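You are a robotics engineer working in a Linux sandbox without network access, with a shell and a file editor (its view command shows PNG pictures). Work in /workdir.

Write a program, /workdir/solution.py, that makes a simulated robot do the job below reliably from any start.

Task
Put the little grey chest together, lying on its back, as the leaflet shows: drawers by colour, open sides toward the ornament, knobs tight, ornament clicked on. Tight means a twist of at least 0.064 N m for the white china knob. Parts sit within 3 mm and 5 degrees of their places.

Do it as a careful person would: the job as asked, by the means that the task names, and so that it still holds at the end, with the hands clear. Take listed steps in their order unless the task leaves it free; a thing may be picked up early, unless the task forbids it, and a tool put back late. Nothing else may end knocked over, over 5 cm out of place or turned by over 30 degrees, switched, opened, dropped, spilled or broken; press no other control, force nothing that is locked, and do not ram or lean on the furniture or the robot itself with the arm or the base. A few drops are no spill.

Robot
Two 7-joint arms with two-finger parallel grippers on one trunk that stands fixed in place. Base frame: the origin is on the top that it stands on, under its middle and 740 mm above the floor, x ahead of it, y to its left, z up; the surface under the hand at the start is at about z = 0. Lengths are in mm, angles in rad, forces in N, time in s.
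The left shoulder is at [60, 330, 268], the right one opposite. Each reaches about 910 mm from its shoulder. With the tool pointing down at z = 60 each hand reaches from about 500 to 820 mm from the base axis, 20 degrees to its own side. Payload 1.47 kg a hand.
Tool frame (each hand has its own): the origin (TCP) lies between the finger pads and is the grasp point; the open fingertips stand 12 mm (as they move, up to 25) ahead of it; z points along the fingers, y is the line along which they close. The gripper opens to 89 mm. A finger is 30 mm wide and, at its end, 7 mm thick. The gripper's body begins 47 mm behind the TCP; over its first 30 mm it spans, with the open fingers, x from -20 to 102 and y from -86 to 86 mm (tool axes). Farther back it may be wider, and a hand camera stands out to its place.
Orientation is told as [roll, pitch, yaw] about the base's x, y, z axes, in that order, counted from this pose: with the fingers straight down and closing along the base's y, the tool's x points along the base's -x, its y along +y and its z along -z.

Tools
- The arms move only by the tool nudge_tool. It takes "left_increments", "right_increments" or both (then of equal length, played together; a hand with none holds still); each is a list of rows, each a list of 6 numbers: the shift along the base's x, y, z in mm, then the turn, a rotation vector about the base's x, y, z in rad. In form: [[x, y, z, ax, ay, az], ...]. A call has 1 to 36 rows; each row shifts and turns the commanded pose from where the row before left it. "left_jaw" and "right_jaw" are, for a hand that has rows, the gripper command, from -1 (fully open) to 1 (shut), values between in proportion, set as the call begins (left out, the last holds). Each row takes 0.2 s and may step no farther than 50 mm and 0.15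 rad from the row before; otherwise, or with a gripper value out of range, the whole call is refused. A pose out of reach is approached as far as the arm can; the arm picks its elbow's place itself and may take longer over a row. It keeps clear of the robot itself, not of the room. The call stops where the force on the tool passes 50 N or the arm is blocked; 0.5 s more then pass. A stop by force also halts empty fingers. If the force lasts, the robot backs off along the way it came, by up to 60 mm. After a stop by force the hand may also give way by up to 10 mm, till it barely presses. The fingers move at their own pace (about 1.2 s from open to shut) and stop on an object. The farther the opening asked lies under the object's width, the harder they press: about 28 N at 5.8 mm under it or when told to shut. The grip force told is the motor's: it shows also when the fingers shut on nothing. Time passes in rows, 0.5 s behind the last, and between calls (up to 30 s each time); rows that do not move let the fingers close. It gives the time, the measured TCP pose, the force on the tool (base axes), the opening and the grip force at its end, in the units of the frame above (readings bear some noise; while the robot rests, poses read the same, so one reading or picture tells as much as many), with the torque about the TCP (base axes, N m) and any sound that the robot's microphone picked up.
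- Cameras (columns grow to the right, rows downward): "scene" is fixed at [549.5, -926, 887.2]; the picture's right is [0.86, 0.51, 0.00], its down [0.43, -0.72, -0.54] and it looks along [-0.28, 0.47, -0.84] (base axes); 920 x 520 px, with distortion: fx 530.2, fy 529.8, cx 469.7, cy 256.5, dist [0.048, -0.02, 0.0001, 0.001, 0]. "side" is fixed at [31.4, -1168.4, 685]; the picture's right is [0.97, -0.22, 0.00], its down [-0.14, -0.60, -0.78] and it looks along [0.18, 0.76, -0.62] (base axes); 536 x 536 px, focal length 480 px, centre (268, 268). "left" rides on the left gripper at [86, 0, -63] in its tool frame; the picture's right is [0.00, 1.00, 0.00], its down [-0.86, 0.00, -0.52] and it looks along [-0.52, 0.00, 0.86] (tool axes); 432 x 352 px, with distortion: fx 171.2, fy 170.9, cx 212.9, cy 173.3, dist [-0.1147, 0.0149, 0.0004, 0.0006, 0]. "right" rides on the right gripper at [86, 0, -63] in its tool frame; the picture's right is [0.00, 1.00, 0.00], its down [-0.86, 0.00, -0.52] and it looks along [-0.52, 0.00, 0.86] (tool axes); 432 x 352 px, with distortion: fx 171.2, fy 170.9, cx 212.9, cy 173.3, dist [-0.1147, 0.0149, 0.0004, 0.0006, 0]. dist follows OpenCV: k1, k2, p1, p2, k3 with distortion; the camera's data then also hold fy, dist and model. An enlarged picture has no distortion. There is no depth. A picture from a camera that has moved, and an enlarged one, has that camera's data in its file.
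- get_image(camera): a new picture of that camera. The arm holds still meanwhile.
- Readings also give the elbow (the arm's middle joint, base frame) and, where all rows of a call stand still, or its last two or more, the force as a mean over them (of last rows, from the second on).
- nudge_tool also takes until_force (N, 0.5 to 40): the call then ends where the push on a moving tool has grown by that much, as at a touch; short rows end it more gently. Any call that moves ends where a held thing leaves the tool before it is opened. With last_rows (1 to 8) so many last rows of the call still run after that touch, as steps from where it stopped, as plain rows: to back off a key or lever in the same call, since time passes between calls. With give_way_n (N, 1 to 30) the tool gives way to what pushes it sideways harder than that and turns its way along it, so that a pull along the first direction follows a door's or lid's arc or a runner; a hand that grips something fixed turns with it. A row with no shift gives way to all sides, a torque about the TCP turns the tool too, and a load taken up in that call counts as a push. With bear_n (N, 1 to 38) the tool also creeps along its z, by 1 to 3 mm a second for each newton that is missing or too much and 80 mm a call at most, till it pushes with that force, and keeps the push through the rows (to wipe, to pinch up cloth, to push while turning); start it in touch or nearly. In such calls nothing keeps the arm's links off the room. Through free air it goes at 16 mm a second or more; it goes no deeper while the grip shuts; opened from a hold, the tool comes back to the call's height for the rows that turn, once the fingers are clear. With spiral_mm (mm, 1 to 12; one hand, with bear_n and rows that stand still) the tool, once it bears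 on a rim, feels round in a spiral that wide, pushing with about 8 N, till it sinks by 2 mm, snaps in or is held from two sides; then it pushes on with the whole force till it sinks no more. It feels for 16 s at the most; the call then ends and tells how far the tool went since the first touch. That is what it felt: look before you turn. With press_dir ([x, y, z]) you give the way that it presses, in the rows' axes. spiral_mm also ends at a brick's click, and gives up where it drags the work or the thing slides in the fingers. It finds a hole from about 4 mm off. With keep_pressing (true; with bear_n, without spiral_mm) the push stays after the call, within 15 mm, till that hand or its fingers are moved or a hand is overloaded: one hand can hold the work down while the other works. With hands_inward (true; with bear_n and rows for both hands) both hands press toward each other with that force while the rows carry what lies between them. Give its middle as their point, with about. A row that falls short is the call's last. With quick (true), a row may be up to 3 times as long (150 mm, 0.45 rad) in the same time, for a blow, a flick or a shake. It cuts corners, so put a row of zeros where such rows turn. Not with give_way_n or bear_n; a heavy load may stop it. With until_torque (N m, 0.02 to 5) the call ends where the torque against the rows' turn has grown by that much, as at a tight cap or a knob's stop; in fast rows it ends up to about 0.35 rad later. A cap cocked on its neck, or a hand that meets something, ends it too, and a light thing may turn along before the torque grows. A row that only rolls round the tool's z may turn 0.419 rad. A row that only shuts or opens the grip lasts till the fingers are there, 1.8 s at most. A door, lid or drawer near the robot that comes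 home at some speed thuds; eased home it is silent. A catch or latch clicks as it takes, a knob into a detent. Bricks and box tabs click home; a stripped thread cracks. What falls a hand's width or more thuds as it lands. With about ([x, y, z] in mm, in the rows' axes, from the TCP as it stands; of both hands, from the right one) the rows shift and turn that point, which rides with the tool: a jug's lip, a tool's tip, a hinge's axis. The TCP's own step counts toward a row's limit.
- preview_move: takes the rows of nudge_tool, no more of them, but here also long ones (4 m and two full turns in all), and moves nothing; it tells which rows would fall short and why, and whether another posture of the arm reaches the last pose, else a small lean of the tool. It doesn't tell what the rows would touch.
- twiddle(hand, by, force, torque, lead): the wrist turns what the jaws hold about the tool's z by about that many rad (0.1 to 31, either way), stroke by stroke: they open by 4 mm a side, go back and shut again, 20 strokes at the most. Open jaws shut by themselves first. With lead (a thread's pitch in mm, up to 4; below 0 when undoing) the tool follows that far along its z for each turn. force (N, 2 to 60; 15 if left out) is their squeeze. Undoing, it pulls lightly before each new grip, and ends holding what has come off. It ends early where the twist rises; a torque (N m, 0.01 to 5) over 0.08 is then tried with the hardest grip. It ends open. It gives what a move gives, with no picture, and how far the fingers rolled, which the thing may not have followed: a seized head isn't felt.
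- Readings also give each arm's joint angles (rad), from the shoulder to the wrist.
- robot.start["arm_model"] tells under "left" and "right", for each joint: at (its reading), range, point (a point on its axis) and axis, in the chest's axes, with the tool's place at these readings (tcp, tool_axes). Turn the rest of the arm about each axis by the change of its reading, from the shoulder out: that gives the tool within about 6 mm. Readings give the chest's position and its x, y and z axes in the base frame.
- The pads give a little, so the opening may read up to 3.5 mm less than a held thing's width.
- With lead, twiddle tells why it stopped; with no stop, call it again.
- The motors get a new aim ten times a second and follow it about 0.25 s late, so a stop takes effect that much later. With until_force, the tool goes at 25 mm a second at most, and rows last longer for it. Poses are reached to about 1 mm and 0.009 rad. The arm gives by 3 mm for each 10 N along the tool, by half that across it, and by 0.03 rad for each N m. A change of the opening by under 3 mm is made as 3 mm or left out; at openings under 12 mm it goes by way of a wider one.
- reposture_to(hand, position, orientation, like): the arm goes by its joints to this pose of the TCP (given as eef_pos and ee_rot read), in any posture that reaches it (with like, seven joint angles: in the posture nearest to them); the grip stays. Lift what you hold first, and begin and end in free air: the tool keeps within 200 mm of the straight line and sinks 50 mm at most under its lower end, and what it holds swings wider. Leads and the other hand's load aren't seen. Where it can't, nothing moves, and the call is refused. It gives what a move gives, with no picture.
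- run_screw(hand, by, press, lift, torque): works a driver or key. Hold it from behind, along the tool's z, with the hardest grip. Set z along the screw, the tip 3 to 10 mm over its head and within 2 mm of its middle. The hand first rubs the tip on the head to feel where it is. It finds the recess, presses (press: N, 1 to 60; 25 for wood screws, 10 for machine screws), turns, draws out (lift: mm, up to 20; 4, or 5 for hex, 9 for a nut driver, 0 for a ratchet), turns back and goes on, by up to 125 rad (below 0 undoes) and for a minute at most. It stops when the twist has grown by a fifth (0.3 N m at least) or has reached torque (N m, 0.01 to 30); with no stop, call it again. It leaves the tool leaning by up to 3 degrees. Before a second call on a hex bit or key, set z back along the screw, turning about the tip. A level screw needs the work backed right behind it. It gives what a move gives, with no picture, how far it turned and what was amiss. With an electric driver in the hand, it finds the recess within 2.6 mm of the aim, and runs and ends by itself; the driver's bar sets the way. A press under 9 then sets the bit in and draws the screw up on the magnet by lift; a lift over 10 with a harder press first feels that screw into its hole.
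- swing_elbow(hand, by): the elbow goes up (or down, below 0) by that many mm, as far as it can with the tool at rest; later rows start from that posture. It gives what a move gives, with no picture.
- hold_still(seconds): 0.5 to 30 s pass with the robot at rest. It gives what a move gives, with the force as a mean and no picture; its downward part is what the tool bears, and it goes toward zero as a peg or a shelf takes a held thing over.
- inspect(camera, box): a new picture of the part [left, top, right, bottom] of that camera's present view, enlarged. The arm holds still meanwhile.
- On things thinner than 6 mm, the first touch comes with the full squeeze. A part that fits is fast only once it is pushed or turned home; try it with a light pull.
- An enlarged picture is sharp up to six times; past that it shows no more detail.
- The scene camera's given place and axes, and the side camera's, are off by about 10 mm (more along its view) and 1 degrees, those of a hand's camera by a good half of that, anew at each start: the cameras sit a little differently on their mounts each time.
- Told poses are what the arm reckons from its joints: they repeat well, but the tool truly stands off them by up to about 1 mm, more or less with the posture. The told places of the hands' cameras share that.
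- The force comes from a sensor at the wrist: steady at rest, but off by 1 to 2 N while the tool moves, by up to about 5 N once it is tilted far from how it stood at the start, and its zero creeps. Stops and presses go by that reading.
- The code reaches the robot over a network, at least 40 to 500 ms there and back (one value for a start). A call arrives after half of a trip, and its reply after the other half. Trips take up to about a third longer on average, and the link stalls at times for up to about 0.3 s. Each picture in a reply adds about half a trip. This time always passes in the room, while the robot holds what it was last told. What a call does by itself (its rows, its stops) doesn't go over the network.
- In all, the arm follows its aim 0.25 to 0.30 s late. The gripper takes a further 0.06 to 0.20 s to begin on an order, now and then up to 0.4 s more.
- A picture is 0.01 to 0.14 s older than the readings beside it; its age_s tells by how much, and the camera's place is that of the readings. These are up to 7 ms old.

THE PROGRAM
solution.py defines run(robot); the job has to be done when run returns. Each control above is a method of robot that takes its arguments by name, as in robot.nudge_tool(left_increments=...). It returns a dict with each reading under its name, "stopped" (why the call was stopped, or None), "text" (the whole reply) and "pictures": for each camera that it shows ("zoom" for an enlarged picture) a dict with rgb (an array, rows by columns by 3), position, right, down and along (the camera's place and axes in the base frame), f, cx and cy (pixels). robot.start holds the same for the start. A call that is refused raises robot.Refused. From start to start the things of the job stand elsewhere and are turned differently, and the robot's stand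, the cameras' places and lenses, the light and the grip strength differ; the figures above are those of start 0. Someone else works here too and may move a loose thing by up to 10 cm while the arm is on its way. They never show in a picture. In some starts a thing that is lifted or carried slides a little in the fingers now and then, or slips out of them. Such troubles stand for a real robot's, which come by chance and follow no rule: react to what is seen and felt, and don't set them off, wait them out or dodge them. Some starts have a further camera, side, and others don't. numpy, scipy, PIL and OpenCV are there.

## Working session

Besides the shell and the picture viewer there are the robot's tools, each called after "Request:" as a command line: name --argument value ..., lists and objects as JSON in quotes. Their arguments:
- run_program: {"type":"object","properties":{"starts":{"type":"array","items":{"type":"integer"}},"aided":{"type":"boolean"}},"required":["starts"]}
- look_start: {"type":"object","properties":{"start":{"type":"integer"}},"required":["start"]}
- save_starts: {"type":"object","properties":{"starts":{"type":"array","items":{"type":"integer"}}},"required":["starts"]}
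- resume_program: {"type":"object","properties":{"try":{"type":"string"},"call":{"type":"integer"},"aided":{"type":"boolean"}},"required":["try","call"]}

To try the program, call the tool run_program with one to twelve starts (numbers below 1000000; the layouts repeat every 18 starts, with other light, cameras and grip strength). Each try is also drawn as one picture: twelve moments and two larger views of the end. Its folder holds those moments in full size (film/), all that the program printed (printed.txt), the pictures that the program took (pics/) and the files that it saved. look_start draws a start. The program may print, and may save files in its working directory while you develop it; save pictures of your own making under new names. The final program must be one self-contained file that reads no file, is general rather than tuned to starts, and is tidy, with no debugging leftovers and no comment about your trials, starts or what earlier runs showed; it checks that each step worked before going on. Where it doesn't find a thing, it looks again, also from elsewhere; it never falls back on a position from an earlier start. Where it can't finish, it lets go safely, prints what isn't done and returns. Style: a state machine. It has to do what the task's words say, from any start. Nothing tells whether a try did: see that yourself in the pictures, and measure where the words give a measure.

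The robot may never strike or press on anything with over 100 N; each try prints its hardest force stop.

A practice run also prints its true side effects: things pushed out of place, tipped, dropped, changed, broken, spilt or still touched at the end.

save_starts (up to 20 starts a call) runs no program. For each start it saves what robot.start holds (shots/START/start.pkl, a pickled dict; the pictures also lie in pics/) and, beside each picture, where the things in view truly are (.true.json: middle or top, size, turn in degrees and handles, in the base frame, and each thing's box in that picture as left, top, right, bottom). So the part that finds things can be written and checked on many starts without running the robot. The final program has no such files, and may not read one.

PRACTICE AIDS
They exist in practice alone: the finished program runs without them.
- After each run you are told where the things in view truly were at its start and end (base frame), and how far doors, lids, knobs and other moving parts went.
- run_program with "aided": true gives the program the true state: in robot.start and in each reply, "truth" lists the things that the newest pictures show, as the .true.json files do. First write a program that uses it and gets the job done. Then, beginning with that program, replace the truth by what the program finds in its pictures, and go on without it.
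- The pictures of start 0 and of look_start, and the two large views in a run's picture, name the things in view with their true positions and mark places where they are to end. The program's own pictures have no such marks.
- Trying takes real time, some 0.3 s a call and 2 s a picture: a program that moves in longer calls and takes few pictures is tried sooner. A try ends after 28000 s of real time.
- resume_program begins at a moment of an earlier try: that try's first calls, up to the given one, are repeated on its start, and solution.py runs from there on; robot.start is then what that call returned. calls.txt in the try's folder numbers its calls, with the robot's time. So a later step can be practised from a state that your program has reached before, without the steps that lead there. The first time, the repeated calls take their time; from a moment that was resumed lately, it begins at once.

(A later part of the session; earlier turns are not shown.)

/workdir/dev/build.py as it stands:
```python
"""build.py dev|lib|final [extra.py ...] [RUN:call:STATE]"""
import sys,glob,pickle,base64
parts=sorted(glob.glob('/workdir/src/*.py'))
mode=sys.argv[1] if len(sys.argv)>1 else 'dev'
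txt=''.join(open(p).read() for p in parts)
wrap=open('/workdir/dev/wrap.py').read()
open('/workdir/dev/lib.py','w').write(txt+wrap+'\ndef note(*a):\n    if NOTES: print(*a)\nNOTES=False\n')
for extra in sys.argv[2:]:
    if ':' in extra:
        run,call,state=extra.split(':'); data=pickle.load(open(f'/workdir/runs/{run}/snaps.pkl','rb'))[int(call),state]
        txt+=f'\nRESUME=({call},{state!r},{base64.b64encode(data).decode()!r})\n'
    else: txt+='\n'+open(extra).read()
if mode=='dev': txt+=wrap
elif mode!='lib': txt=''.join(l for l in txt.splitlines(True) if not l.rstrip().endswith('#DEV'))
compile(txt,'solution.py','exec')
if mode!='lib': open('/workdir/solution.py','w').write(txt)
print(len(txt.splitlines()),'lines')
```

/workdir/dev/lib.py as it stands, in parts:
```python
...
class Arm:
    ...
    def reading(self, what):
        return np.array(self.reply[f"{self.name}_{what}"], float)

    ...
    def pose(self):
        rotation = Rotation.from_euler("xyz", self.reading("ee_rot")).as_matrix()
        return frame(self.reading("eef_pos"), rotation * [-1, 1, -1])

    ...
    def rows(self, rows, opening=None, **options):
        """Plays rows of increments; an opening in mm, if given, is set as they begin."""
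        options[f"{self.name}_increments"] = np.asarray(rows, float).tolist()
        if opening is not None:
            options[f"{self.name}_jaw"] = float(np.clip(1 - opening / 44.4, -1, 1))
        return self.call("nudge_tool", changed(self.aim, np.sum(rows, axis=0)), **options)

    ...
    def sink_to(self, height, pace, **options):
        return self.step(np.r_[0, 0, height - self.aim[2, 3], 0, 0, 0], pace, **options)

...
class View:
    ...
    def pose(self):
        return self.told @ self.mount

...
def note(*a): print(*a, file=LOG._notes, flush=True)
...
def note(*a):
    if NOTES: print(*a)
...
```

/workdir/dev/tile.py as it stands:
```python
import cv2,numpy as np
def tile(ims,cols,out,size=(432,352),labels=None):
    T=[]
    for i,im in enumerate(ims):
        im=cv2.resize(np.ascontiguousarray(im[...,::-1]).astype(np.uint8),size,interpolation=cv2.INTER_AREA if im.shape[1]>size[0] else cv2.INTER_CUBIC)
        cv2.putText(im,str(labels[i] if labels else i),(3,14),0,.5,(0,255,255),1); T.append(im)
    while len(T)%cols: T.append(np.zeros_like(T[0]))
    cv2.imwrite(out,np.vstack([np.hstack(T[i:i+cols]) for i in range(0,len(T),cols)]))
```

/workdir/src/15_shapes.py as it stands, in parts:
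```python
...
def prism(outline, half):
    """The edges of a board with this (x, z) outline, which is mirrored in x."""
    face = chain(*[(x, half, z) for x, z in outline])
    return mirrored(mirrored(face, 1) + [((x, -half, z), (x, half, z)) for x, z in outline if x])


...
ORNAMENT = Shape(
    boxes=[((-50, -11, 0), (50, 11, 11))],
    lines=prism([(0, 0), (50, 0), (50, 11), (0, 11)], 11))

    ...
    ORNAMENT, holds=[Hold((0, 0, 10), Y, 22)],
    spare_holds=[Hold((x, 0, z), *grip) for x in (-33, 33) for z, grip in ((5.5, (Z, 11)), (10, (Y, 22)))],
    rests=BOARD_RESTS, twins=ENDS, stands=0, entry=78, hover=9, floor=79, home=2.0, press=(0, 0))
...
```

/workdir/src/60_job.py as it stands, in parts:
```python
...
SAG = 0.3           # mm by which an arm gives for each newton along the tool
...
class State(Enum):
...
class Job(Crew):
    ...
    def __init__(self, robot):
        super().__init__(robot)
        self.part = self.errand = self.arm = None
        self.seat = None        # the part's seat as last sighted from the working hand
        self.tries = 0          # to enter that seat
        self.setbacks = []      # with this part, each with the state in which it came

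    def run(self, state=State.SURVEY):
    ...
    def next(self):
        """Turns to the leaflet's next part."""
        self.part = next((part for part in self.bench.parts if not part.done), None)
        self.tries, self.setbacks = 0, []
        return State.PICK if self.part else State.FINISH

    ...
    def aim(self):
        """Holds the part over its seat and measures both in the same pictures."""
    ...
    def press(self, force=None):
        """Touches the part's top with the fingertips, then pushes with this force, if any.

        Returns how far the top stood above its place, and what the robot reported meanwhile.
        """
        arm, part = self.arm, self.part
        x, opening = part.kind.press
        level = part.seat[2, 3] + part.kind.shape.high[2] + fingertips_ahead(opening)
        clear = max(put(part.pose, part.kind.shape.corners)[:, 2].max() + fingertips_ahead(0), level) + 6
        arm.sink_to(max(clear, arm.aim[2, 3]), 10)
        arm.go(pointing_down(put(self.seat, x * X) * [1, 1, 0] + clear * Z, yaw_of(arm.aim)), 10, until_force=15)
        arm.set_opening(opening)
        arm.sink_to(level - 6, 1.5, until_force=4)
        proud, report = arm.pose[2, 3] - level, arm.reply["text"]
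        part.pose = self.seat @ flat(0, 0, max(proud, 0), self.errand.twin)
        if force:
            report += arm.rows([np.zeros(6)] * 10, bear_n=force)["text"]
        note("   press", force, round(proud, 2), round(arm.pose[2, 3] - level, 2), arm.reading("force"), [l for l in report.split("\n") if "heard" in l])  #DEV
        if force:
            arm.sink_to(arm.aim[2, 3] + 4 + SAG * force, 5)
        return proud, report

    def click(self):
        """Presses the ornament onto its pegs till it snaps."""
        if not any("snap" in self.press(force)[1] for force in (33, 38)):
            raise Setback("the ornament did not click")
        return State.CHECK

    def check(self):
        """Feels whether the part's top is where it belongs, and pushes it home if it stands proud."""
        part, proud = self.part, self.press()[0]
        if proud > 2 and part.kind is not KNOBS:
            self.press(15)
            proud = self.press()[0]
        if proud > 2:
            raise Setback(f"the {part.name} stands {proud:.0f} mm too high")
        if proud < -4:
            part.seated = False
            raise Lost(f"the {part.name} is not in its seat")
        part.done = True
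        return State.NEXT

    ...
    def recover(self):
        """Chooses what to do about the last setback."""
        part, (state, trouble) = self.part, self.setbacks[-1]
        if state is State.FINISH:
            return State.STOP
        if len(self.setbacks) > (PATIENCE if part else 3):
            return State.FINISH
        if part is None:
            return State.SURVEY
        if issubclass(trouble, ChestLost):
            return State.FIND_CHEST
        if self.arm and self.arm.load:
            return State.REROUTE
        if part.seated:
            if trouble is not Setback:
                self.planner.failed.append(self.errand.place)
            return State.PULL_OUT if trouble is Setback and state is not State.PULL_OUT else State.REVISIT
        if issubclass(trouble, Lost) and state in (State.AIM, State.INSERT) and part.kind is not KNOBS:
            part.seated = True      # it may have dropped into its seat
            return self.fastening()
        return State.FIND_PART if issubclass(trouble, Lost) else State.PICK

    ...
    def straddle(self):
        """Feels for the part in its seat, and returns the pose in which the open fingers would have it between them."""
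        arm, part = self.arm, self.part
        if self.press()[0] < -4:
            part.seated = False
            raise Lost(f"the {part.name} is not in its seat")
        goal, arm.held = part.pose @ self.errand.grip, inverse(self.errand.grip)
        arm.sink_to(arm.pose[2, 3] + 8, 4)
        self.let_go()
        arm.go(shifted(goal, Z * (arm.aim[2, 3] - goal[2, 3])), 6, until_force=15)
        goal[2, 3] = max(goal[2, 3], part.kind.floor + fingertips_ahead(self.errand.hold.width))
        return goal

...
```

View /workdir/v/a.png

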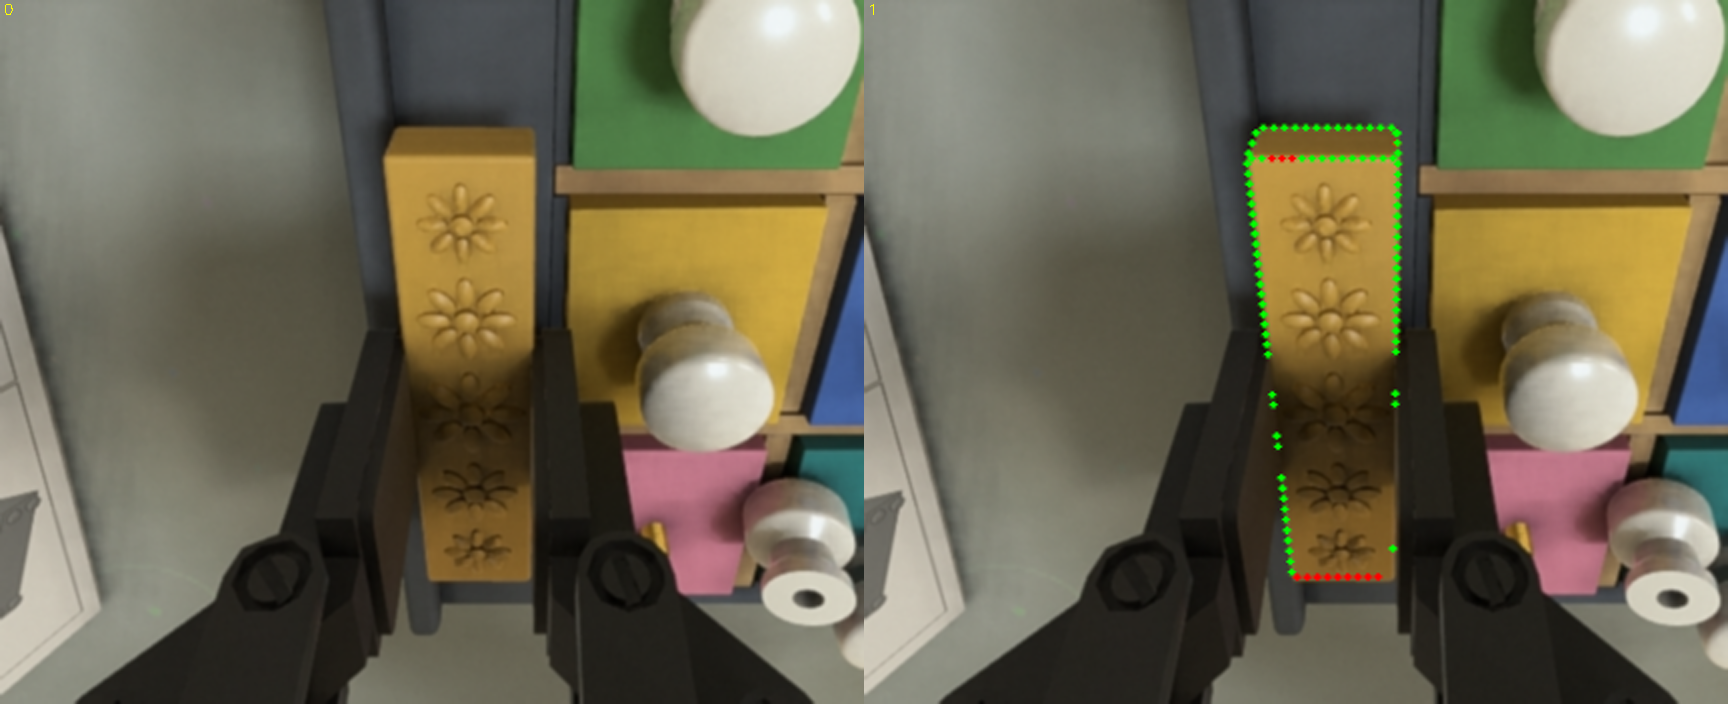

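```bash
cd /workdir && python - <<'EOF'
from dev.ed import *
sub('15_shapes.py','''    boxes=[((-50, -11, 0), (50, 11, 11))],
    lines=prism([(0, 0), (50, 0), (50, 11), (0, 11)], 11))''','''    boxes=[((-50, -11, 0), (50, 11, 11.5))],
    lines=prism([(0, 0), (50, 0), (50, 11.5), (0, 11.5)], 11))''','((5.5, (Z, 11)), (10, (Y, 22)))','((6, (Z, 12)), (10, (Y, 22)))')
sub('60_job.py','''        self.tries = 0          # to enter that seat
''','''        self.tries = 0          # to enter that seat
        self.snapped = False    # whether the part has been heard to snap in
''','self.tries, self.setbacks = 0, []','self.tries, self.snapped, self.setbacks = 0, False, []',
'''        """Touches the part's top with the fingertips, then pushes with this force, if any.

        Returns how far the top stood above its place, and what the robot reported meanwhile.
        """
''','''        """Feels how far the part's top stands above its place, then pushes on it with this force, if any."""
''',
'''        proud, report = arm.pose[2, 3] - level, arm.reply["text"]
''','''        proud = arm.pose[2, 3] - level
''',
'''        if force:
            report += arm.rows([np.zeros(6)] * 10, bear_n=force)["text"]
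        note("   press", force, round(proud, 2), round(arm.pose[2, 3] - level, 2), arm.reading("force"), [l for l in report.split("\\n") if "heard" in l])  #DEV
        if force:
            arm.sink_to(arm.aim[2, 3] + 4 + SAG * force, 5)
        return proud, report
''','''        note("   press", force, round(proud, 2), arm.reading("force"))  #DEV
        if force:
            self.snapped |= "snap" in arm.rows([np.zeros(6)] * 10, bear_n=force)["text"]
            note("   pressed", round(arm.pose[2, 3] - level, 2), arm.reading("force"), self.snapped)  #DEV
            arm.sink_to(arm.aim[2, 3] + 4 + SAG * force, 5)
        return proud
''',
'''        if not any("snap" in self.press(force)[1] for force in (33, 38)):
            raise''','''        for force in (33, 38):
            if not self.snapped:
                self.press(force)
        if not self.snapped:
            raise''',
'part, proud = self.part, self.press()[0]','part, proud = self.part, self.press()','proud = self.press()[0]\n','proud = self.press()\n','if self.press()[0] < -4','if self.press() < -4',
'''            return State.PULL_OUT if trouble is Setback and state is not State.PULL_OUT else State.REVISIT
''','''            stuck = trouble is Setback and state is not State.PULL_OUT and not self.snapped
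            return State.PULL_OUT if stuck else State.REVISIT
''')
EOF
python dev/build.py dev
```

```text
1847 lines
```

Request:
run_program --starts '[41,43,44,45,47,49,50,51]' --aided true

```text
start 41: the program ran to its end; ended at 2057 s after 684 calls; force stops 0; side effects: none; picture: runs/022_start41/film.png
truly, at the start (base frame, mm): little grey chest middle [296.0, 29.0, 39.0], turned -79.0 degrees; long divider middle [463.0, -205.0, 41.0], turned -99.0 degrees; short divider middle [384.0, -192.0, 41.0], turned -99.0 degrees; short divider middle [424.0, -199.0, 41.0], turned -99.0 degrees; small pink drawer middle [459.0, 160.0, 40.0], turned -26.0 degrees; small yellow drawer middle [216.0, 218.0, 40.0], turned -80.0 degrees; small green drawer middle [315.0, 250.0, 40.0], turned 99.0 degrees; small teal drawer middle [443.0, 369.0, 40.0], turned 17.0 degrees; small blue drawer middle [215.0, 330.0, 40.0], turned 166.0 degrees; small purple drawer middle [436.0, 274.0, 40.0], turned -134.0 degrees; white china knob middle [102.0, -80.0, 13.0], turned -171.0 degrees; white china knob middle [177.0, -236.0, 13.0], turned -93.0 degrees; white china knob middle [193.0, -317.0, 13.0], turned -138.0 degrees; white china knob middle [303.0, -159.0, 13.0], turned -69.0 degrees; white china knob middle [240.0, -184.0, 13.0], turned -68.0 degrees; white china knob middle [352.0, -292.0, 13.0], turned 178.0 degrees
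truly, at the end (base frame, mm): little grey chest middle [296.0, 29.0, 39.0], turned -79.0 degrees; long divider middle [289.0, 27.0, 38.0], turned -79.0 degrees; short divider middle [295.0, -5.0, 38.0], turned 11.0 degrees; short divider middle [283.0, 58.0, 38.0], turned 11.0 degrees; small pink drawer middle [305.0, 95.0, 45.0], turned -79.0 degrees; small yellow drawer middle [317.0, 32.0, 45.0], turned -79.0 degrees; small green drawer middle [329.0, -30.0, 45.0], turned -80.0 degrees; small teal drawer middle [250.0, 85.0, 45.0], turned -78.0 degrees; small blue drawer middle [262.0, 21.0, 45.0], turned -79.0 degrees; small purple drawer middle [274.0, -41.0, 45.0], turned -79.0 degrees; white china knob middle [250.0, 85.0, 88.0], turned -129.0 degrees; white china knob middle [329.0, -30.0, 88.0], turned -83.0 degrees; white china knob middle [262.0, 21.0, 88.0], turned 85.0 degrees; white china knob middle [305.0, 95.0, 88.0], turned -58.0 degrees; white china knob middle [274.0, -41.0, 88.0], turned -57.0 degrees; white china knob middle [317.0, 32.0, 88.0], turned -140.0 degrees
PICK: the fingers closed to 0 mm, not on the pink drawer
The chest is put together.
real time 1786 calls 684

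start 43: the program ran to its end; ended at 693 s after 228 calls; force stops 0; side effects: none; picture: runs/022_start43/film.png
truly, at the start (base frame, mm): little grey chest middle [359.0, 128.0, 39.0], turned -47.0 degrees; long divider middle [453.0, -156.0, 41.0], turned -102.0 degrees; short divider middle [375.0, -140.0, 41.0], turned -102.0 degrees; short divider middle [414.0, -148.0, 41.0], turned -102.0 degrees; small pink drawer middle [382.0, 331.0, 40.0], turned -81.0 degrees; small yellow drawer middle [192.0, 323.0, 40.0], turned -72.0 degrees; small green drawer middle [357.0, 436.0, 40.0], turned -14.0 degrees; small teal drawer middle [448.0, 454.0, 40.0], turned -149.0 degrees; small blue drawer middle [179.0, 441.0, 40.0], turned 85.0 degrees; small purple drawer middle [276.0, 346.0, 40.0], turned -14.0 degrees; white china knob middle [167.0, 49.0, 13.0], turned -73.0 degrees; white china knob middle [72.0, -90.0, 13.0], turned -93.0 degrees; white china knob middle [118.0, -143.0, 13.0], turned -100.0 degrees; white china knob middle [181.0, -38.0, 13.0], turned -126.0 degrees; white china knob middle [368.0, -43.0, 13.0], turned -174.0 degrees; white china knob middle [305.0, -95.0, 13.0], turned 68.0 degrees
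truly, at the end (base frame, mm): little grey chest middle [359.0, 128.0, 39.0], turned -47.0 degrees; long divider middle [483.0, -163.0, 20.0], turned -98.0 degrees; short divider middle [375.0, -140.0, 41.0], turned -102.0 degrees; short divider middle [414.0, -148.0, 41.0], turned -102.0 degrees; small pink drawer middle [382.0, 331.0, 40.0], turned -81.0 degrees; small yellow drawer middle [192.0, 323.0, 40.0], turned -72.0 degrees; small green drawer middle [357.0, 436.0, 40.0], turned -14.0 degrees; small teal drawer middle [448.0, 454.0, 40.0], turned -149.0 degrees; small blue drawer middle [179.0, 441.0, 40.0], turned 85.0 degrees; small purple drawer middle [276.0, 346.0, 40.0], turned -14.0 degrees; white china knob middle [167.0, 49.0, 13.0], turned -73.0 degrees; white china knob middle [72.0, -90.0, 13.0], turned -93.0 degrees; white china knob middle [118.0, -143.0, 13.0], turned -100.0 degrees; white china knob middle [181.0, -38.0, 13.0], turned -126.0 degrees; white china knob middle [368.0, -43.0, 13.0], turned -174.0 degrees; white china knob middle [305.0, -95.0, 13.0], turned 68.0 degrees
PICK: the long divider left the fingers
PICK: no hand has room to take the long divider to its seat
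PICK: no hand has room to take the long divider to its seat
PICK: no hand has room to take the long divider to its seat
PICK: no hand has room to take the long divider to its seat
PICK: no hand has room to take the long divider to its seat
PICK: no hand has room to take the long divider to its seat
PICK: no hand has room to take the long divider to its seat
PICK: no hand has room to take the long divider to its seat
PICK: no hand has room to take the long divider to its seat
PICK: no hand has room to take the long divider to its seat
PICK: no hand has room to take the long divider to its seat
PICK: no hand has room to take the long divider to its seat
Not done: long divider, right short divider, left short divider, green drawer, yellow drawer, pink drawer, purple drawer, blue drawer, teal drawer, green drawer's knob, yellow drawer's knob, pink drawer's knob, purple drawer's knob, blue drawer's knob, teal drawer's knob, ornament
real time 706 calls 228

start 44: the program ran to its end; ended at 2053 s after 736 calls; force stops 0; side effects: none; picture: runs/022_start44/film.png
truly, at the start (base frame, mm): little grey chest middle [323.0, -251.0, 39.0], turned -176.0 degrees; long divider middle [415.0, -447.0, 41.0], turned -56.0 degrees; short divider middle [349.0, -492.0, 41.0], turned -56.0 degrees; short divider middle [382.0, -470.0, 41.0], turned -56.0 degrees; small pink drawer middle [417.0, -103.0, 40.0], turned -69.0 degrees; small yellow drawer middle [84.0, -163.0, 40.0], turned -132.0 degrees; small green drawer middle [198.0, -75.0, 40.0], turned 107.0 degrees; small teal drawer middle [301.0, 44.0, 40.0], turned -92.0 degrees; small blue drawer middle [165.0, 37.0, 40.0], turned -11.0 degrees; small purple drawer middle [307.0, -92.0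, 40.0], turned -107.0 degrees; white china knob middle [166.0, -451.0, 13.0], turned -136.0 degrees; white china knob middle [131.0, -535.0, 13.0], turned 53.0 degrees; white china knob middle [200.0, -651.0, 13.0], turned 177.0 degrees; white china knob middle [151.0, -384.0, 13.0], turned -2.0 degrees; white china knob middle [272.0, -402.0, 13.0], turned -77.0 degrees; white china knob middle [251.0, -536.0, 13.0], turned -92.0 degrees
truly, at the end (base frame, mm): little grey chest middle [324.0, -250.0, 39.0], turned -177.0 degrees; long divider middle [323.0, -243.0, 38.0], turned 3.0 degrees; short divider middle [291.0, -245.0, 38.0], turned -87.0 degrees; short divider middle [355.0, -241.0, 38.0], turned -87.0 degrees; small pink drawer middle [389.0, -268.0, 45.0], turned -177.0 degrees; small yellow drawer middle [324.0, -271.0, 45.0], turned -177.0 degrees; small green drawer middle [261.0, -274.0, 45.0], turned -176.0 degrees; small teal drawer middle [386.0, -212.0, 45.0], turned -176.0 degrees; small blue drawer middle [322.0, -215.0, 45.0], turned -177.0 degrees; small purple drawer middle [258.0, -219.0, 45.0], turned -177.0 degrees; white china knob middle [258.0, -219.0, 88.0], turned 167.0 degrees; white china knob middle [386.0, -212.0, 88.0], turned -63.0 degrees; white china knob middle [389.0, -268.0, 88.0], turned -120.0 degrees; white china knob middle [261.0, -274.0, 88.0], turned 121.0 degrees; white china knob middle [322.0, -215.0, 88.0], turned 108.0 degrees; white china knob middle [324.0, -271.0, 88.0], turned -28.0 degrees
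The chest is put together.
real time 1811 calls 736

start 45: the program ran to its end; ended at 844 s after 488 calls; force stops 0; side effects: none; picture: runs/022_start45/film.png
truly, at the start (base frame, mm): little grey chest middle [316.0, -23.0, 39.0], turned -93.0 degrees; long divider middle [426.0, -285.0, 41.0], turned -88.0 degrees; short divider middle [346.0, -288.0, 41.0], turned -88.0 degrees; short divider middle [386.0, -287.0, 41.0], turned -88.0 degrees; small pink drawer middle [404.0, 156.0, 40.0], turned -89.0 degrees; small yellow drawer middle [113.0, 78.0, 40.0], turned 53.0 degrees; small green drawer middle [270.0, 281.0, 40.0], turned -18.0 degrees; small teal drawer middle [459.0, 280.0, 40.0], turned 67.0 degrees; small blue drawer middle [200.0, 159.0, 40.0], turned 7.0 degrees; small purple drawer middle [314.0, 160.0, 40.0], turned -82.0 degrees; white china knob middle [241.0, -209.0, 13.0], turned -139.0 degrees; white china knob middle [79.0, -97.0, 13.0], turned -105.0 degrees; white china knob middle [176.0, -158.0, 13.0], turned 168.0 degrees; white china knob middle [335.0, -171.0, 13.0], turned -4.0 degrees; white china knob middle [284.0, -258.0, 13.0], turned 0.0 degrees; white china knob middle [265.0, -340.0, 13.0], turned -115.0 degrees
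truly, at the end (base frame, mm): little grey chest middle [316.0, -23.0, 39.0], turned -93.0 degrees; long divider middle [310.0, -23.0, 38.0], turned -93.0 degrees; short divider middle [311.0, 9.0, 38.0], turned -3.0 degrees; short divider middle [308.0, -54.0, 38.0], turned -3.0 degrees; small pink drawer middle [342.0, 40.0, 45.0], turned -93.0 degrees; small yellow drawer middle [337.0, -24.0, 45.0], turned -93.0 degrees; small green drawer middle [334.0, -88.0, 45.0], turned -93.0 degrees; small teal drawer middle [459.0, 280.0, 40.0], turned 67.0 degrees; small blue drawer middle [201.0, 345.0, 29.0], turned 101.0 degrees; small purple drawer middle [277.0, -84.0, 45.0], turned -93.0 degrees; white china knob middle [241.0, -209.0, 13.0], turned -139.0 degrees; white china knob middle [79.0, -97.0, 13.0], turned -105.0 degrees; white china knob middle [176.0, -158.0, 13.0], turned 168.0 degrees; white china knob middle [335.0, -171.0, 13.0], turned -4.0 degrees; white china knob middle [284.0, -258.0, 13.0], turned 0.0 degrees; white china knob middle [265.0, -340.0, 13.0], turned -115.0 degrees
CARRY: the blue drawer left the fingers
PICK: what lies there does not look like the blue drawer
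PICK: what lies there does not look like the blue drawer
PICK: what lies there does not look like the blue drawer
PICK: what lies there does not look like the blue drawer
PICK: what lies there does not look like the blue drawer
PICK: what lies there does not look like the blue drawer
PICK: what lies there does not look like the blue drawer
PICK: what lies there does not look like the blue drawer
PICK: what lies there does not look like the blue drawer
PICK: what lies there does not look like the blue drawer
PICK: what lies there does not look like the blue drawer
PICK: what lies there does not look like the blue drawer
Not done: blue drawer, teal drawer, green drawer's knob, yellow drawer's knob, pink drawer's knob, purple drawer's knob, blue drawer's knob, teal drawer's knob, ornament
real time 796 calls 488

start 47: the program ran to its end; ended at 2121 s after 675 calls; force stops 0; side effects: none; picture: runs/022_start47/film.png
truly, at the start (base frame, mm): little grey chest middle [320.0, 79.0, 39.0], turned 178.0 degrees; long divider middle [425.0, -235.0, 41.0], turned -90.0 degrees; short divider middle [345.0, -235.0, 41.0], turned -90.0 degrees; short divider middle [385.0, -235.0, 41.0], turned -90.0 degrees; small pink drawer middle [447.0, 225.0, 40.0], turned -153.0 degrees; small yellow drawer middle [147.0, 208.0, 40.0], turned -123.0 degrees; small green drawer middle [346.0, 309.0, 40.0], turned 96.0 degrees; small teal drawer middle [456.0, 364.0, 40.0], turned -155.0 degrees; small blue drawer middle [227.0, 303.0, 40.0], turned 127.0 degrees; small purple drawer middle [279.0, 214.0, 40.0], turned -88.0 degrees; white china knob middle [192.0, -175.0, 13.0], turned -141.0 degrees; white china knob middle [181.0, -244.0, 13.0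], turned -103.0 degrees; white china knob middle [222.0, -323.0, 13.0], turned -145.0 degrees; white china knob middle [195.0, -120.0, 13.0], turned -135.0 degrees; white china knob middle [365.0, -105.0, 13.0], turned -156.0 degrees; white china knob middle [341.0, -380.0, 13.0], turned -166.0 degrees
truly, at the end (base frame, mm): little grey chest middle [320.0, 79.0, 39.0], turned 178.0 degrees; long divider middle [320.0, 85.0, 38.0], turned -2.0 degrees; short divider middle [352.0, 84.0, 38.0], turned -92.0 degrees; short divider middle [288.0, 87.0, 38.0], turned -92.0 degrees; small pink drawer middle [383.0, 55.0, 45.0], turned 179.0 degrees; small yellow drawer middle [319.0, 58.0, 45.0], turned 178.0 degrees; small green drawer middle [255.0, 60.0, 45.0], turned 179.0 degrees; small teal drawer middle [385.0, 111.0, 45.0], turned 177.0 degrees; small blue drawer middle [321.0, 113.0, 45.0], turned 179.0 degrees; small purple drawer middle [257.0, 116.0, 45.0], turned 179.0 degrees; white china knob middle [383.0, 55.0, 88.0], turned -112.0 degrees; white china knob middle [255.0, 60.0, 88.0], turned -74.0 degrees; white china knob middle [319.0, 58.0, 88.0], turned 94.0 degrees; white china knob middle [385.0, 111.0, 88.0], turned -106.0 degrees; white china knob middle [321.0, 113.0, 88.0], turned -127.0 degrees; white china knob middle [257.0, 116.0, 88.0], turned -77.0 degrees
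The chest is put together.
real time 1815 calls 675

start 49: the program ran to its end; ended at 2078 s after 724 calls; force stops 0; side effects: none; picture: runs/022_start49/film.png
truly, at the start (base frame, mm): little grey chest middle [270.0, -244.0, 39.0], turned -90.0 degrees; long divider middle [425.0, -529.0, 41.0], turned -88.0 degrees; short divider middle [345.0, -531.0, 41.0], turned -88.0 degrees; short divider middle [385.0, -530.0, 41.0], turned -88.0 degrees; small pink drawer middle [427.0, -81.0, 40.0], turned -52.0 degrees; small yellow drawer middle [124.0, 16.0, 40.0], turned 68.0 degrees; small green drawer middle [308.0, 5.0, 40.0], turned -163.0 degrees; small teal drawer middle [428.0, 59.0, 40.0], turned -167.0 degrees; small blue drawer middle [117.0, -88.0, 40.0], turned -96.0 degrees; small purple drawer middle [325.0, -81.0, 40.0], turned -75.0 degrees; white china knob middle [147.0, -386.0, 13.0], turned 160.0 degrees; white china knob middle [61.0, -426.0, 13.0], turned 157.0 degrees; white china knob middle [154.0, -597.0, 13.0], turned -15.0 degrees; white china knob middle [263.0, -431.0, 13.0], turned -119.0 degrees; white china knob middle [242.0, -494.0, 13.0], turned 139.0 degrees; white china knob middle [220.0, -560.0, 13.0], turned 163.0 degrees
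truly, at the end (base frame, mm): little grey chest middle [270.0, -242.0, 39.0], turned -91.0 degrees; long divider middle [264.0, -242.0, 38.0], turned -91.0 degrees; short divider middle [264.0, -211.0, 38.0], turned -1.0 degrees; short divider middle [263.0, -275.0, 38.0], turned -1.0 degrees; small pink drawer middle [292.0, -179.0, 45.0], turned -90.0 degrees; small yellow drawer middle [292.0, -243.0, 45.0], turned -90.0 degrees; small green drawer middle [291.0, -307.0, 45.0], turned -90.0 degrees; small teal drawer middle [237.0, -178.0, 45.0], turned -90.0 degrees; small blue drawer middle [236.0, -242.0, 45.0], turned -89.0 degrees; small purple drawer middle [235.0, -306.0, 45.0], turned -90.0 degrees; white china knob middle [235.0, -306.0, 88.0], turned 19.0 degrees; white china knob middle [236.0, -242.0, 88.0], turned -86.0 degrees; white china knob middle [237.0, -178.0, 88.0], turned 106.0 degrees; white china knob middle [292.0, -179.0, 88.0], turned 91.0 degrees; white china knob middle [291.0, -307.0, 88.0], turned -162.0 degrees; white china knob middle [292.0, -243.0, 88.0], turned -106.0 degrees
PICK: the pink drawer left the fingers
The chest is put together.
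real time 1714 calls 724

start 50: the program ran to its end; ended at 1994 s after 649 calls; force stops 0; side effects: none; picture: runs/022_start50/film.png
truly, at the start (base frame, mm): little grey chest middle [335.0, 218.0, 39.0], turned -92.0 degrees; long divider middle [422.0, -6.0, 41.0], turned -82.0 degrees; short divider middle [343.0, -18.0, 41.0], turned -82.0 degrees; short divider middle [382.0, -12.0, 41.0], turned -82.0 degrees; small pink drawer middle [416.0, 387.0, 40.0], turned 46.0 degrees; small yellow drawer middle [221.0, 418.0, 40.0], turned 105.0 degrees; small green drawer middle [322.0, 505.0, 40.0], turned -118.0 degrees; small teal drawer middle [449.0, 507.0, 40.0], turned -99.0 degrees; small blue drawer middle [125.0, 417.0, 40.0], turned 144.0 degrees; small purple drawer middle [327.0, 385.0, 40.0], turned -79.0 degrees; white china knob middle [183.0, 141.0, 13.0], turned 73.0 degrees; white china knob middle [135.0, 1.0, 13.0], turned 145.0 degrees; white china knob middle [285.0, -122.0, 13.0], turned -66.0 degrees; white china knob middle [283.0, 68.0, 13.0], turned -95.0 degrees; white china knob middle [212.0, 88.0, 13.0], turned -85.0 degrees; white china knob middle [200.0, -45.0, 13.0], turned -64.0 degrees
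truly, at the end (base frame, mm): little grey chest middle [337.0, 219.0, 39.0], turned -93.0 degrees; long divider middle [330.0, 219.0, 38.0], turned -93.0 degrees; short divider middle [331.0, 251.0, 38.0], turned -3.0 degrees; short divider middle [328.0, 187.0, 38.0], turned -3.0 degrees; small pink drawer middle [361.0, 282.0, 45.0], turned -92.0 degrees; small yellow drawer middle [358.0, 218.0, 45.0], turned -92.0 degrees; small green drawer middle [355.0, 154.0, 45.0], turned -92.0 degrees; small teal drawer middle [305.0, 285.0, 45.0], turned -92.0 degrees; small blue drawer middle [302.0, 220.0, 45.0], turned -93.0 degrees; small purple drawer middle [299.0, 156.0, 45.0], turned -92.0 degrees; white china knob middle [361.0, 282.0, 88.0], turned 71.0 degrees; white china knob middle [305.0, 285.0, 88.0], turned -156.0 degrees; white china knob middle [355.0, 154.0, 88.0], turned -37.0 degrees; white china knob middle [299.0, 156.0, 88.0], turned -66.0 degrees; white china knob middle [302.0, 220.0, 88.0], turned -57.0 degrees; white china knob middle [358.0, 218.0, 88.0], turned -8.0 degrees
The chest is put together.
real time 1663 calls 649

start 51: the program ran to its end; ended at 2322 s after 669 calls; force stops 0; side effects: none; picture: runs/022_start51/film.png
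truly, at the start (base frame, mm): little grey chest middle [306.0, -59.0, 39.0], turned 4.0 degrees; long divider middle [425.0, -373.0, 41.0], turned -89.0 degrees; short divider middle [345.0, -374.0, 41.0], turned -89.0 degrees; short divider middle [385.0, -373.0, 41.0], turned -89.0 degrees; small pink drawer middle [376.0, 131.0, 40.0], turned -81.0 degrees; small yellow drawer middle [135.0, 26.0, 40.0], turned -64.0 degrees; small green drawer middle [270.0, 224.0, 40.0], turned -13.0 degrees; small teal drawer middle [524.0, 227.0, 40.0], turned -40.0 degrees; small blue drawer middle [93.0, 170.0, 40.0], turned 161.0 degrees; small purple drawer middle [240.0, 116.0, 40.0], turned 51.0 degrees; white china knob middle [155.0, -145.0, 13.0], turned -49.0 degrees; white china knob middle [221.0, -274.0, 13.0], turned 97.0 degrees; white china knob middle [218.0, -331.0, 13.0], turned 155.0 degrees; white china knob middle [303.0, -185.0, 13.0], turned 55.0 degrees; white china knob middle [263.0, -256.0, 13.0], turned 84.0 degrees; white china knob middle [228.0, -380.0, 13.0], turned -116.0 degrees
truly, at the end (base frame, mm): little grey chest middle [306.0, -58.0, 39.0], turned 3.0 degrees; long divider middle [307.0, -65.0, 38.0], turned 3.0 degrees; short divider middle [275.0, -67.0, 38.0], turned -87.0 degrees; short divider middle [339.0, -63.0, 38.0], turned -87.0 degrees; small pink drawer middle [242.0, -41.0, 45.0], turned 3.0 degrees; small yellow drawer middle [305.0, -37.0, 45.0], turned 4.0 degrees; small green drawer middle [369.0, -33.0, 45.0], turned 4.0 degrees; small teal drawer middle [245.0, -97.0, 45.0], turned 4.0 degrees; small blue drawer middle [309.0, -93.0, 45.0], turned 4.0 degrees; small purple drawer middle [372.0, -89.0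, 45.0], turned 3.0 degrees; white china knob middle [309.0, -93.0, 88.0], turned 16.0 degrees; white china knob middle [305.0, -37.0, 88.0], turned 102.0 degrees; white china knob middle [242.0, -41.0, 88.0], turned 99.0 degrees; white china knob middle [245.0, -97.0, 88.0], turned 60.0 degrees; white china knob middle [372.0, -89.0, 88.0], turned 87.0 degrees; white china knob middle [369.0, -33.0, 88.0], turned 68.0 degrees
The chest is put together.
real time 1925 calls 669
```

```bash
cd /workdir; head -40 runs/022_start43/notes.txt | cut -c1-260; echo; grep -n -A28 'left the fingers' runs/022_start45/notes.txt | cut -c1-300; grep -B12 -A8 'closed to 0' runs/022_start41/notes.txt | cut -c1-200; cat dev/util.py
```

```text
[0s n0 c0 r0] SURVEY 
   chest [0.574 0.498 0.278] [0.768 0.49 ]
   mount left 8 0.82 [ 5.46 -3.46 -3.67] [-6.7 -5.6  2.4] [353.4  124.08   0.07]
   mount right 6 0.78 [ -3.47   3.07 -15.07] [-7.7  4.8 -9.1] [354.61 124.05  -0.02]
   find long divider [(0.58, 0.86, 209, [0.0, 0.0, 1.0])]
   find right short divider [(0.63, 0.67, 116, [0.0, 0.0, 1.0])]
   find left short divider [(0.62, 0.76, 122, [0.0, 0.0, 1.0])]
   find green drawer [(0.7, 0.88, 179, [0.0, 0.0, 1.0])]
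   find yellow drawer [(0.78, 0.81, 177, [0.0, 0.0, 1.0])]
   find pink drawer [(0.78, 0.89, 174, [0.0, 0.0, 1.0])]
   find purple drawer [(0.73, 0.88, 177, [0.0, 0.0, 1.0])]
   find blue drawer [(0.74, 0.96, 152, [0.0, 0.0, 1.0])]
   find teal drawer [(0.76, 0.92, 154, [0.0, 0.0, 1.0])]
   find green drawer's knob [(0.87, 0.67, 74, [0.0, 0.0, 1.0])]
   find yellow drawer's knob [(0.87, 0.79, 73, [0.0, 0.0, 1.0])]
   find pink drawer's knob [(0.84, 0.72, 74, [0.0, 0.0, 1.0])]
   find purple drawer's knob [(0.81, 0.68, 72, [0.0, 0.0, 1.0])]
   find blue drawer's knob [(0.8, 0.73, 74, [0.0, 0.0, 1.0])]
   find teal drawer's knob [(0.76, 0.76, 71, [0.0, 0.0, 1.0])]
   find ornament [(0.75, 0.91, 85, [0.0, 0.0, 1.0])]
[128s n53 c53 r170] NEXT 
[128s n53 c53 r170] PICK long divider
   errand right [ 0.41 -0.14 -0.    2.16  0.    1.12 -0.96] 22 28 False [ 454. -157.    8.]
   seen 1.0 122 [ 0.453  1.52   0.     0.     0.    -0.005]
   close 0.93 497 [ 0.901 -0.403  0.116 -0.001 -0.003  0.   ]
   grip 6.0 [-0.11 -0.1  -0.56] [-0.7  0.2  0.3]
!!! PICK: the long divider left the fingers
[179s n65 c65 r197] RECOVER long divider
[179s n65 c65 r197] FIND_PART long divider
   find long divider [(0.67, 0.69, 80, [0.0, 1.0, 0.0]), (0.63, 0.28, 88, [1.0, 0.0, 0.0]), (0.63, 0.28, 88, [-1.0, 0.0, 0.0]), (0.54, 0.51, 93, [1.0, 0.0, 0.0]), (0.54, 0.51, 93, [-1.0, 0.0, 0.0]), (0.53, 0.69, 80, [0.0, -1.0, 0.0])]
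   found [ 454. -159.    3.] [0. 1. 0.]
   find long divider [(0.6, 0.58, 469, [0.0, 1.0, 0.0]), (0.48, 0.34, 505, [0.0, 0.0, 1.0]), (0.47, 0.31, 515, [0.0, 0.0, 1.0]), (0.46, 0.58, 469, [0.0, -1.0, 0.0])]
   found [ 449. -157.    3.] [ 0. -1.  0.]
[204s n76 c76 r228] PICK long divider
!!! PICK: no hand has room to take the long divider to its seat
[204s n76 c76 r228] RECOVER long divider
[204s n76 c76 r228] FIND_PART long divider
   find long divider [(0.67, 0.67, 80, [0.0, 1.0, 0.0]), (0.63, 0.35, 88, [1.0, 0.0, 0.0]), (0.63, 0.35, 88, [-1.0, 0.0, 0.0]), (0.54, 0.46, 94, [1.0, 0.0, 0.0]), (0.54, 0.46, 94, [-1.0, 0.0, 0.0]), (0.53, 0.67, 80, [0.0, -1.0, 0.0])]
   found [ 454. -159.    3.] [0. 1. 0.]
   find long divider [(0.59, 0.54, 537, [0.0, 1.0, 0.0]), (0.48, 0.36, 573, [0.0, 0.0, 1.0]), (0.47, 0.35, 579, [0.0, 0.0, 1.0]), (0.46, 0.43, 531, [0.0, -1.0, 0.0])]

154:!!! CARRY: the blue drawer left the fingers
155-[530s n300 c300 r486] RECOVER blue drawer
156-[530s n300 c300 r486] FIND_PART blue drawer
157-   find blue drawer [(0.66, 0.45, 108, [0.0, -0.3, -0.9]), (0.66, 0.43, 76, [0.0, 0.3, -0.9]), (0.65, 0.47, 135, [0.0, 0.0, 1.0]), (0.63, 0.64, 85, [0.0, -1.0, 0.0]), (0.63, 0.56, 144, [0.0, 1.0, 0.0]), (0.62, 0.7, 105, [-1.0, 0.0, 0.0]), (0.61, 0.62, 144, [1.0, 0.0, 0.0]), (0.58, 0.49, 105, [-1
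158-   found [165. 335.  28.] [-1.  0.  0.]
159-   find blue drawer [(0.7, 0.61, 284, [0.0, 1.0, 0.0]), (0.69, 0.55, 174, [0.0, -1.0, 0.0]), (0.68, 0.57, 215, [0.0, 0.0, 1.0]), (0.66, 0.49, 200, [-1.0, 0.0, 0.0]), (0.65, 0.59, 239, [1.0, 0.0, 0.0]), (0.58, 0.46, 195, [0.0, -1.0, 0.0]), (0.57, 0.43, 356, [0.0, 1.0, 0.0])]
160-   found [159. 336.  24.] [0. 1. 0.]
161-[554s n312 c312 r510] PICK blue drawer
162-   errand left [-0.06 -0.41 -0.08  2.39  0.    1.7   0.06] 28 8 True [159. 336.  24.]
163-   seen 0.52 91 [4.69  0.227 0.    0.    0.    0.018]
164-   find blue drawer [(0.62, 0.48, 79, [0.0, 1.0, 0.0])]
165-   close 0.42 372 [-0.345 -0.426 -0.134 -0.002  0.     0.003]
166-!!! PICK: what lies there does not look like the blue drawer
167-[565s n319 c319 r519] RECOVER blue drawer
168-[565s n319 c319 r519] FIND_PART blue drawer
169-   find blue drawer [(0.74, 0.76, 139, [0.0, 1.0, 0.0]), (0.72, 0.8, 97, [0.0, -1.0, 0.0]), (0.67, 0.61, 132, [-1.0, 0.0, 0.0]), (0.67, 0.73, 96, [1.0, 0.0, 0.0]), (0.55, 0.45, 96, [0.0, 0.0, 1.0])]
170-   found [163. 338.  24.] [0. 1. 0.]
171-   find blue drawer [(0.69, 0.69, 306, [0.0, 1.0, 0.0]), (0.68, 0.56, 224, [0.0, -1.0, 0.0]), (0.68, 0.64, 223, [0.0, 0.0, 1.0]), (0.65, 0.51, 214, [-1.0, 0.0, 0.0]), (0.63, 0.56, 245, [1.0, 0.0, 0.0]), (0.56, 0.38, 377, [0.0, 1.0, 0.0])]
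172-   found [164. 337.  24.] [0. 1. 0.]
173-[580s n327 c327 r536] PICK blue drawer
174-   errand left [-0.06 -0.39 -0.09  2.38  0.    1.7   0.06] 28 8 True [164. 337.  24.]
175-   seen 0.51 77 [69.977 14.385  0.     0.     0.    -3.118]
176-   find blue drawer [(0.61, 0.49, 77, [0.0, 1.0, 0.0])]
177-   close 0.41 369 [-0.781 -0.793 -0.164 -0.003 -0.    -0.003]
178-!!! PICK: what lies there does not look like the blue drawer
179-[590s n334 c334 r544] RECOVER blue drawer
180-[590s n334 c334 r544] FIND_PART blue drawer
181-   find blue drawer [(0.73, 0.83, 139, [0.0, 1.0, 0.0]), (0.71, 0.79, 95, [0.0, -1.0, 0.0]), (0.67, 0.53, 133, [-1.0, 0.0, 0.0]), (0.66, 0.62, 137, [1.0, 0.0, 0.0]), (0.55, 0.47, 126, [0.0, 0.0, 1.0])]
182-   found [163. 338.  24.] [0. 1. 0.]
[385s n204 c204 r370] INSERT yellow drawer
   aimed [ 0.3 -0.   2.3 -2.8 -0.5 -1.7] [-0.1 -0.3 -0.5] [ 0.04 -0.02  0.  ]
   first True [ 0.2 -0.  -4.  -2.8 -0.5 -1.7] [ 0.1 -0.1 -0.6] [-0.05  0.   -0.01] False
   down [ -0.1  -0.2 -50.3  -2.8  -0.5  -1.7] [ 0.2 -0.4 -0.2] [0.   0.01 0.  ] False
[396s n209 c209 r379] CHECK yellow drawer
   press None -0.15 [-0.1 -0.5  0.4]
[404s n213 c213 r384] NEXT yellow drawer
[404s n213 c213 r384] PICK pink drawer
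   errand left [ 0.41 -0.12 -0.    2.14  0.    1.12 -1.63] 23 28 False [459. 159.   0.]
   seen 0.99 65 [-0.033  0.18   0.     0.     0.     0.001]
   close 0.97 284 [-0.159  0.627  0.138  0.002 -0.     0.002]
   grip 0.0 [ 0.58 -0.28 -0.36] [ 0.   0.7 -0.1]
!!! PICK: the fingers closed to 0 mm, not on the pink drawer
[433s n229 c229 r402] RECOVER pink drawer
[433s n229 c229 r402] FIND_PART pink drawer
   find pink drawer [(0.86, 0.89, 88, [0.0, 0.0, 1.0]), (0.63, 0.58, 78, [-1.0, 0.0, 0.0]), (0.61, 0.49, 107, [0.0, 1.0, 0.0]), (0.61, 0.55, 78, [1.0, 0.0, 0.0]), (0.59, 0.53, 62, [0.0, -1.0, 0.0]), (
   found [438.  77.   0.] [0. 0. 1.]
   find pink drawer [(0.81, 0.8, 371, [0.0, 0.0, 1.0]), (0.48, 0.44, 339, [-1.0, 0.0, 0.0]), (0.47, 0.49, 355, [1.0, 0.0, 0.0]), (0.44, 0.33, 375, [0.0, 0.3, -0.9]), (0.43, 0.35, 333, [0.0, -0.3, -0.9
   found [438.  76.   0.] [0. 0. 1.]
[454s n241 c241 r426] PICK pink drawer
   errand left [ 0.59 -0.05 -0.    2.07  0.    1.13 -1.39] 24 28 False [438.  76.   0.]
from load import *
import lib
from lib import *
from tile import tile
import pickle,time
class _R:
    def __init__(s,st): s.start=st
def arms_at(start,state):
    A=[Arm(_R(start),n) for n in('left','right')]
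    for a in A: a.reply=state
    return A
def balls_at(start,state): return np.vstack([a.body() for a in arms_at(start,state)])
def mkview(e,mount=np.eye(4),start=None):
    return View(e['pic'],mount,balls_at(start or e['start'],e['state']))
def draw(v,items,k=2,others=(),crop=None):
    im=cv2.resize(np.clip(v.image,0,255).astype(np.uint8),None,fx=k,fy=k,interpolation=cv2.INTER_CUBIC)
    allu=[]
    for shape,pose in items:
        E=Edges(v,v.pose,shape,pose,[o for o in others if o[1] is not pose],pose)
        if not len(E.pixels): continue
        o,c=E.nearest(.8); ok=(c>.25)&(abs(o)<2.5*np.hypot(.35,.12*E.scale)); allu.append(E.pixels)
        for u,g in zip(E.pixels,ok): cv2.circle(im,tuple(int(x) for x in ((u+.5)*k-.5)*16),20,(0,255,0) if g else (255,0,0),-1,cv2.LINE_AA,4)
    if crop and allu:
        u=np.vstack(allu)*k; c=(u.min(0)+u.max(0))/2; h=max((u.max(0)-u.min(0)).max()/2+15,60)
        im=cv2.getRectSubPix(im,(int(h*2.45),int(h*2)),tuple(c))
    return im
def pstr(T): return f'{T[:3,3].round(2)} rot {Rotation.from_matrix(T[:3,:3]).as_euler("xyz").round(4)}'
def mstr(M): return f'{M[:3,3].round(2)} {(turn_of(M[:3,:3])*1e3).round(1)}'
```

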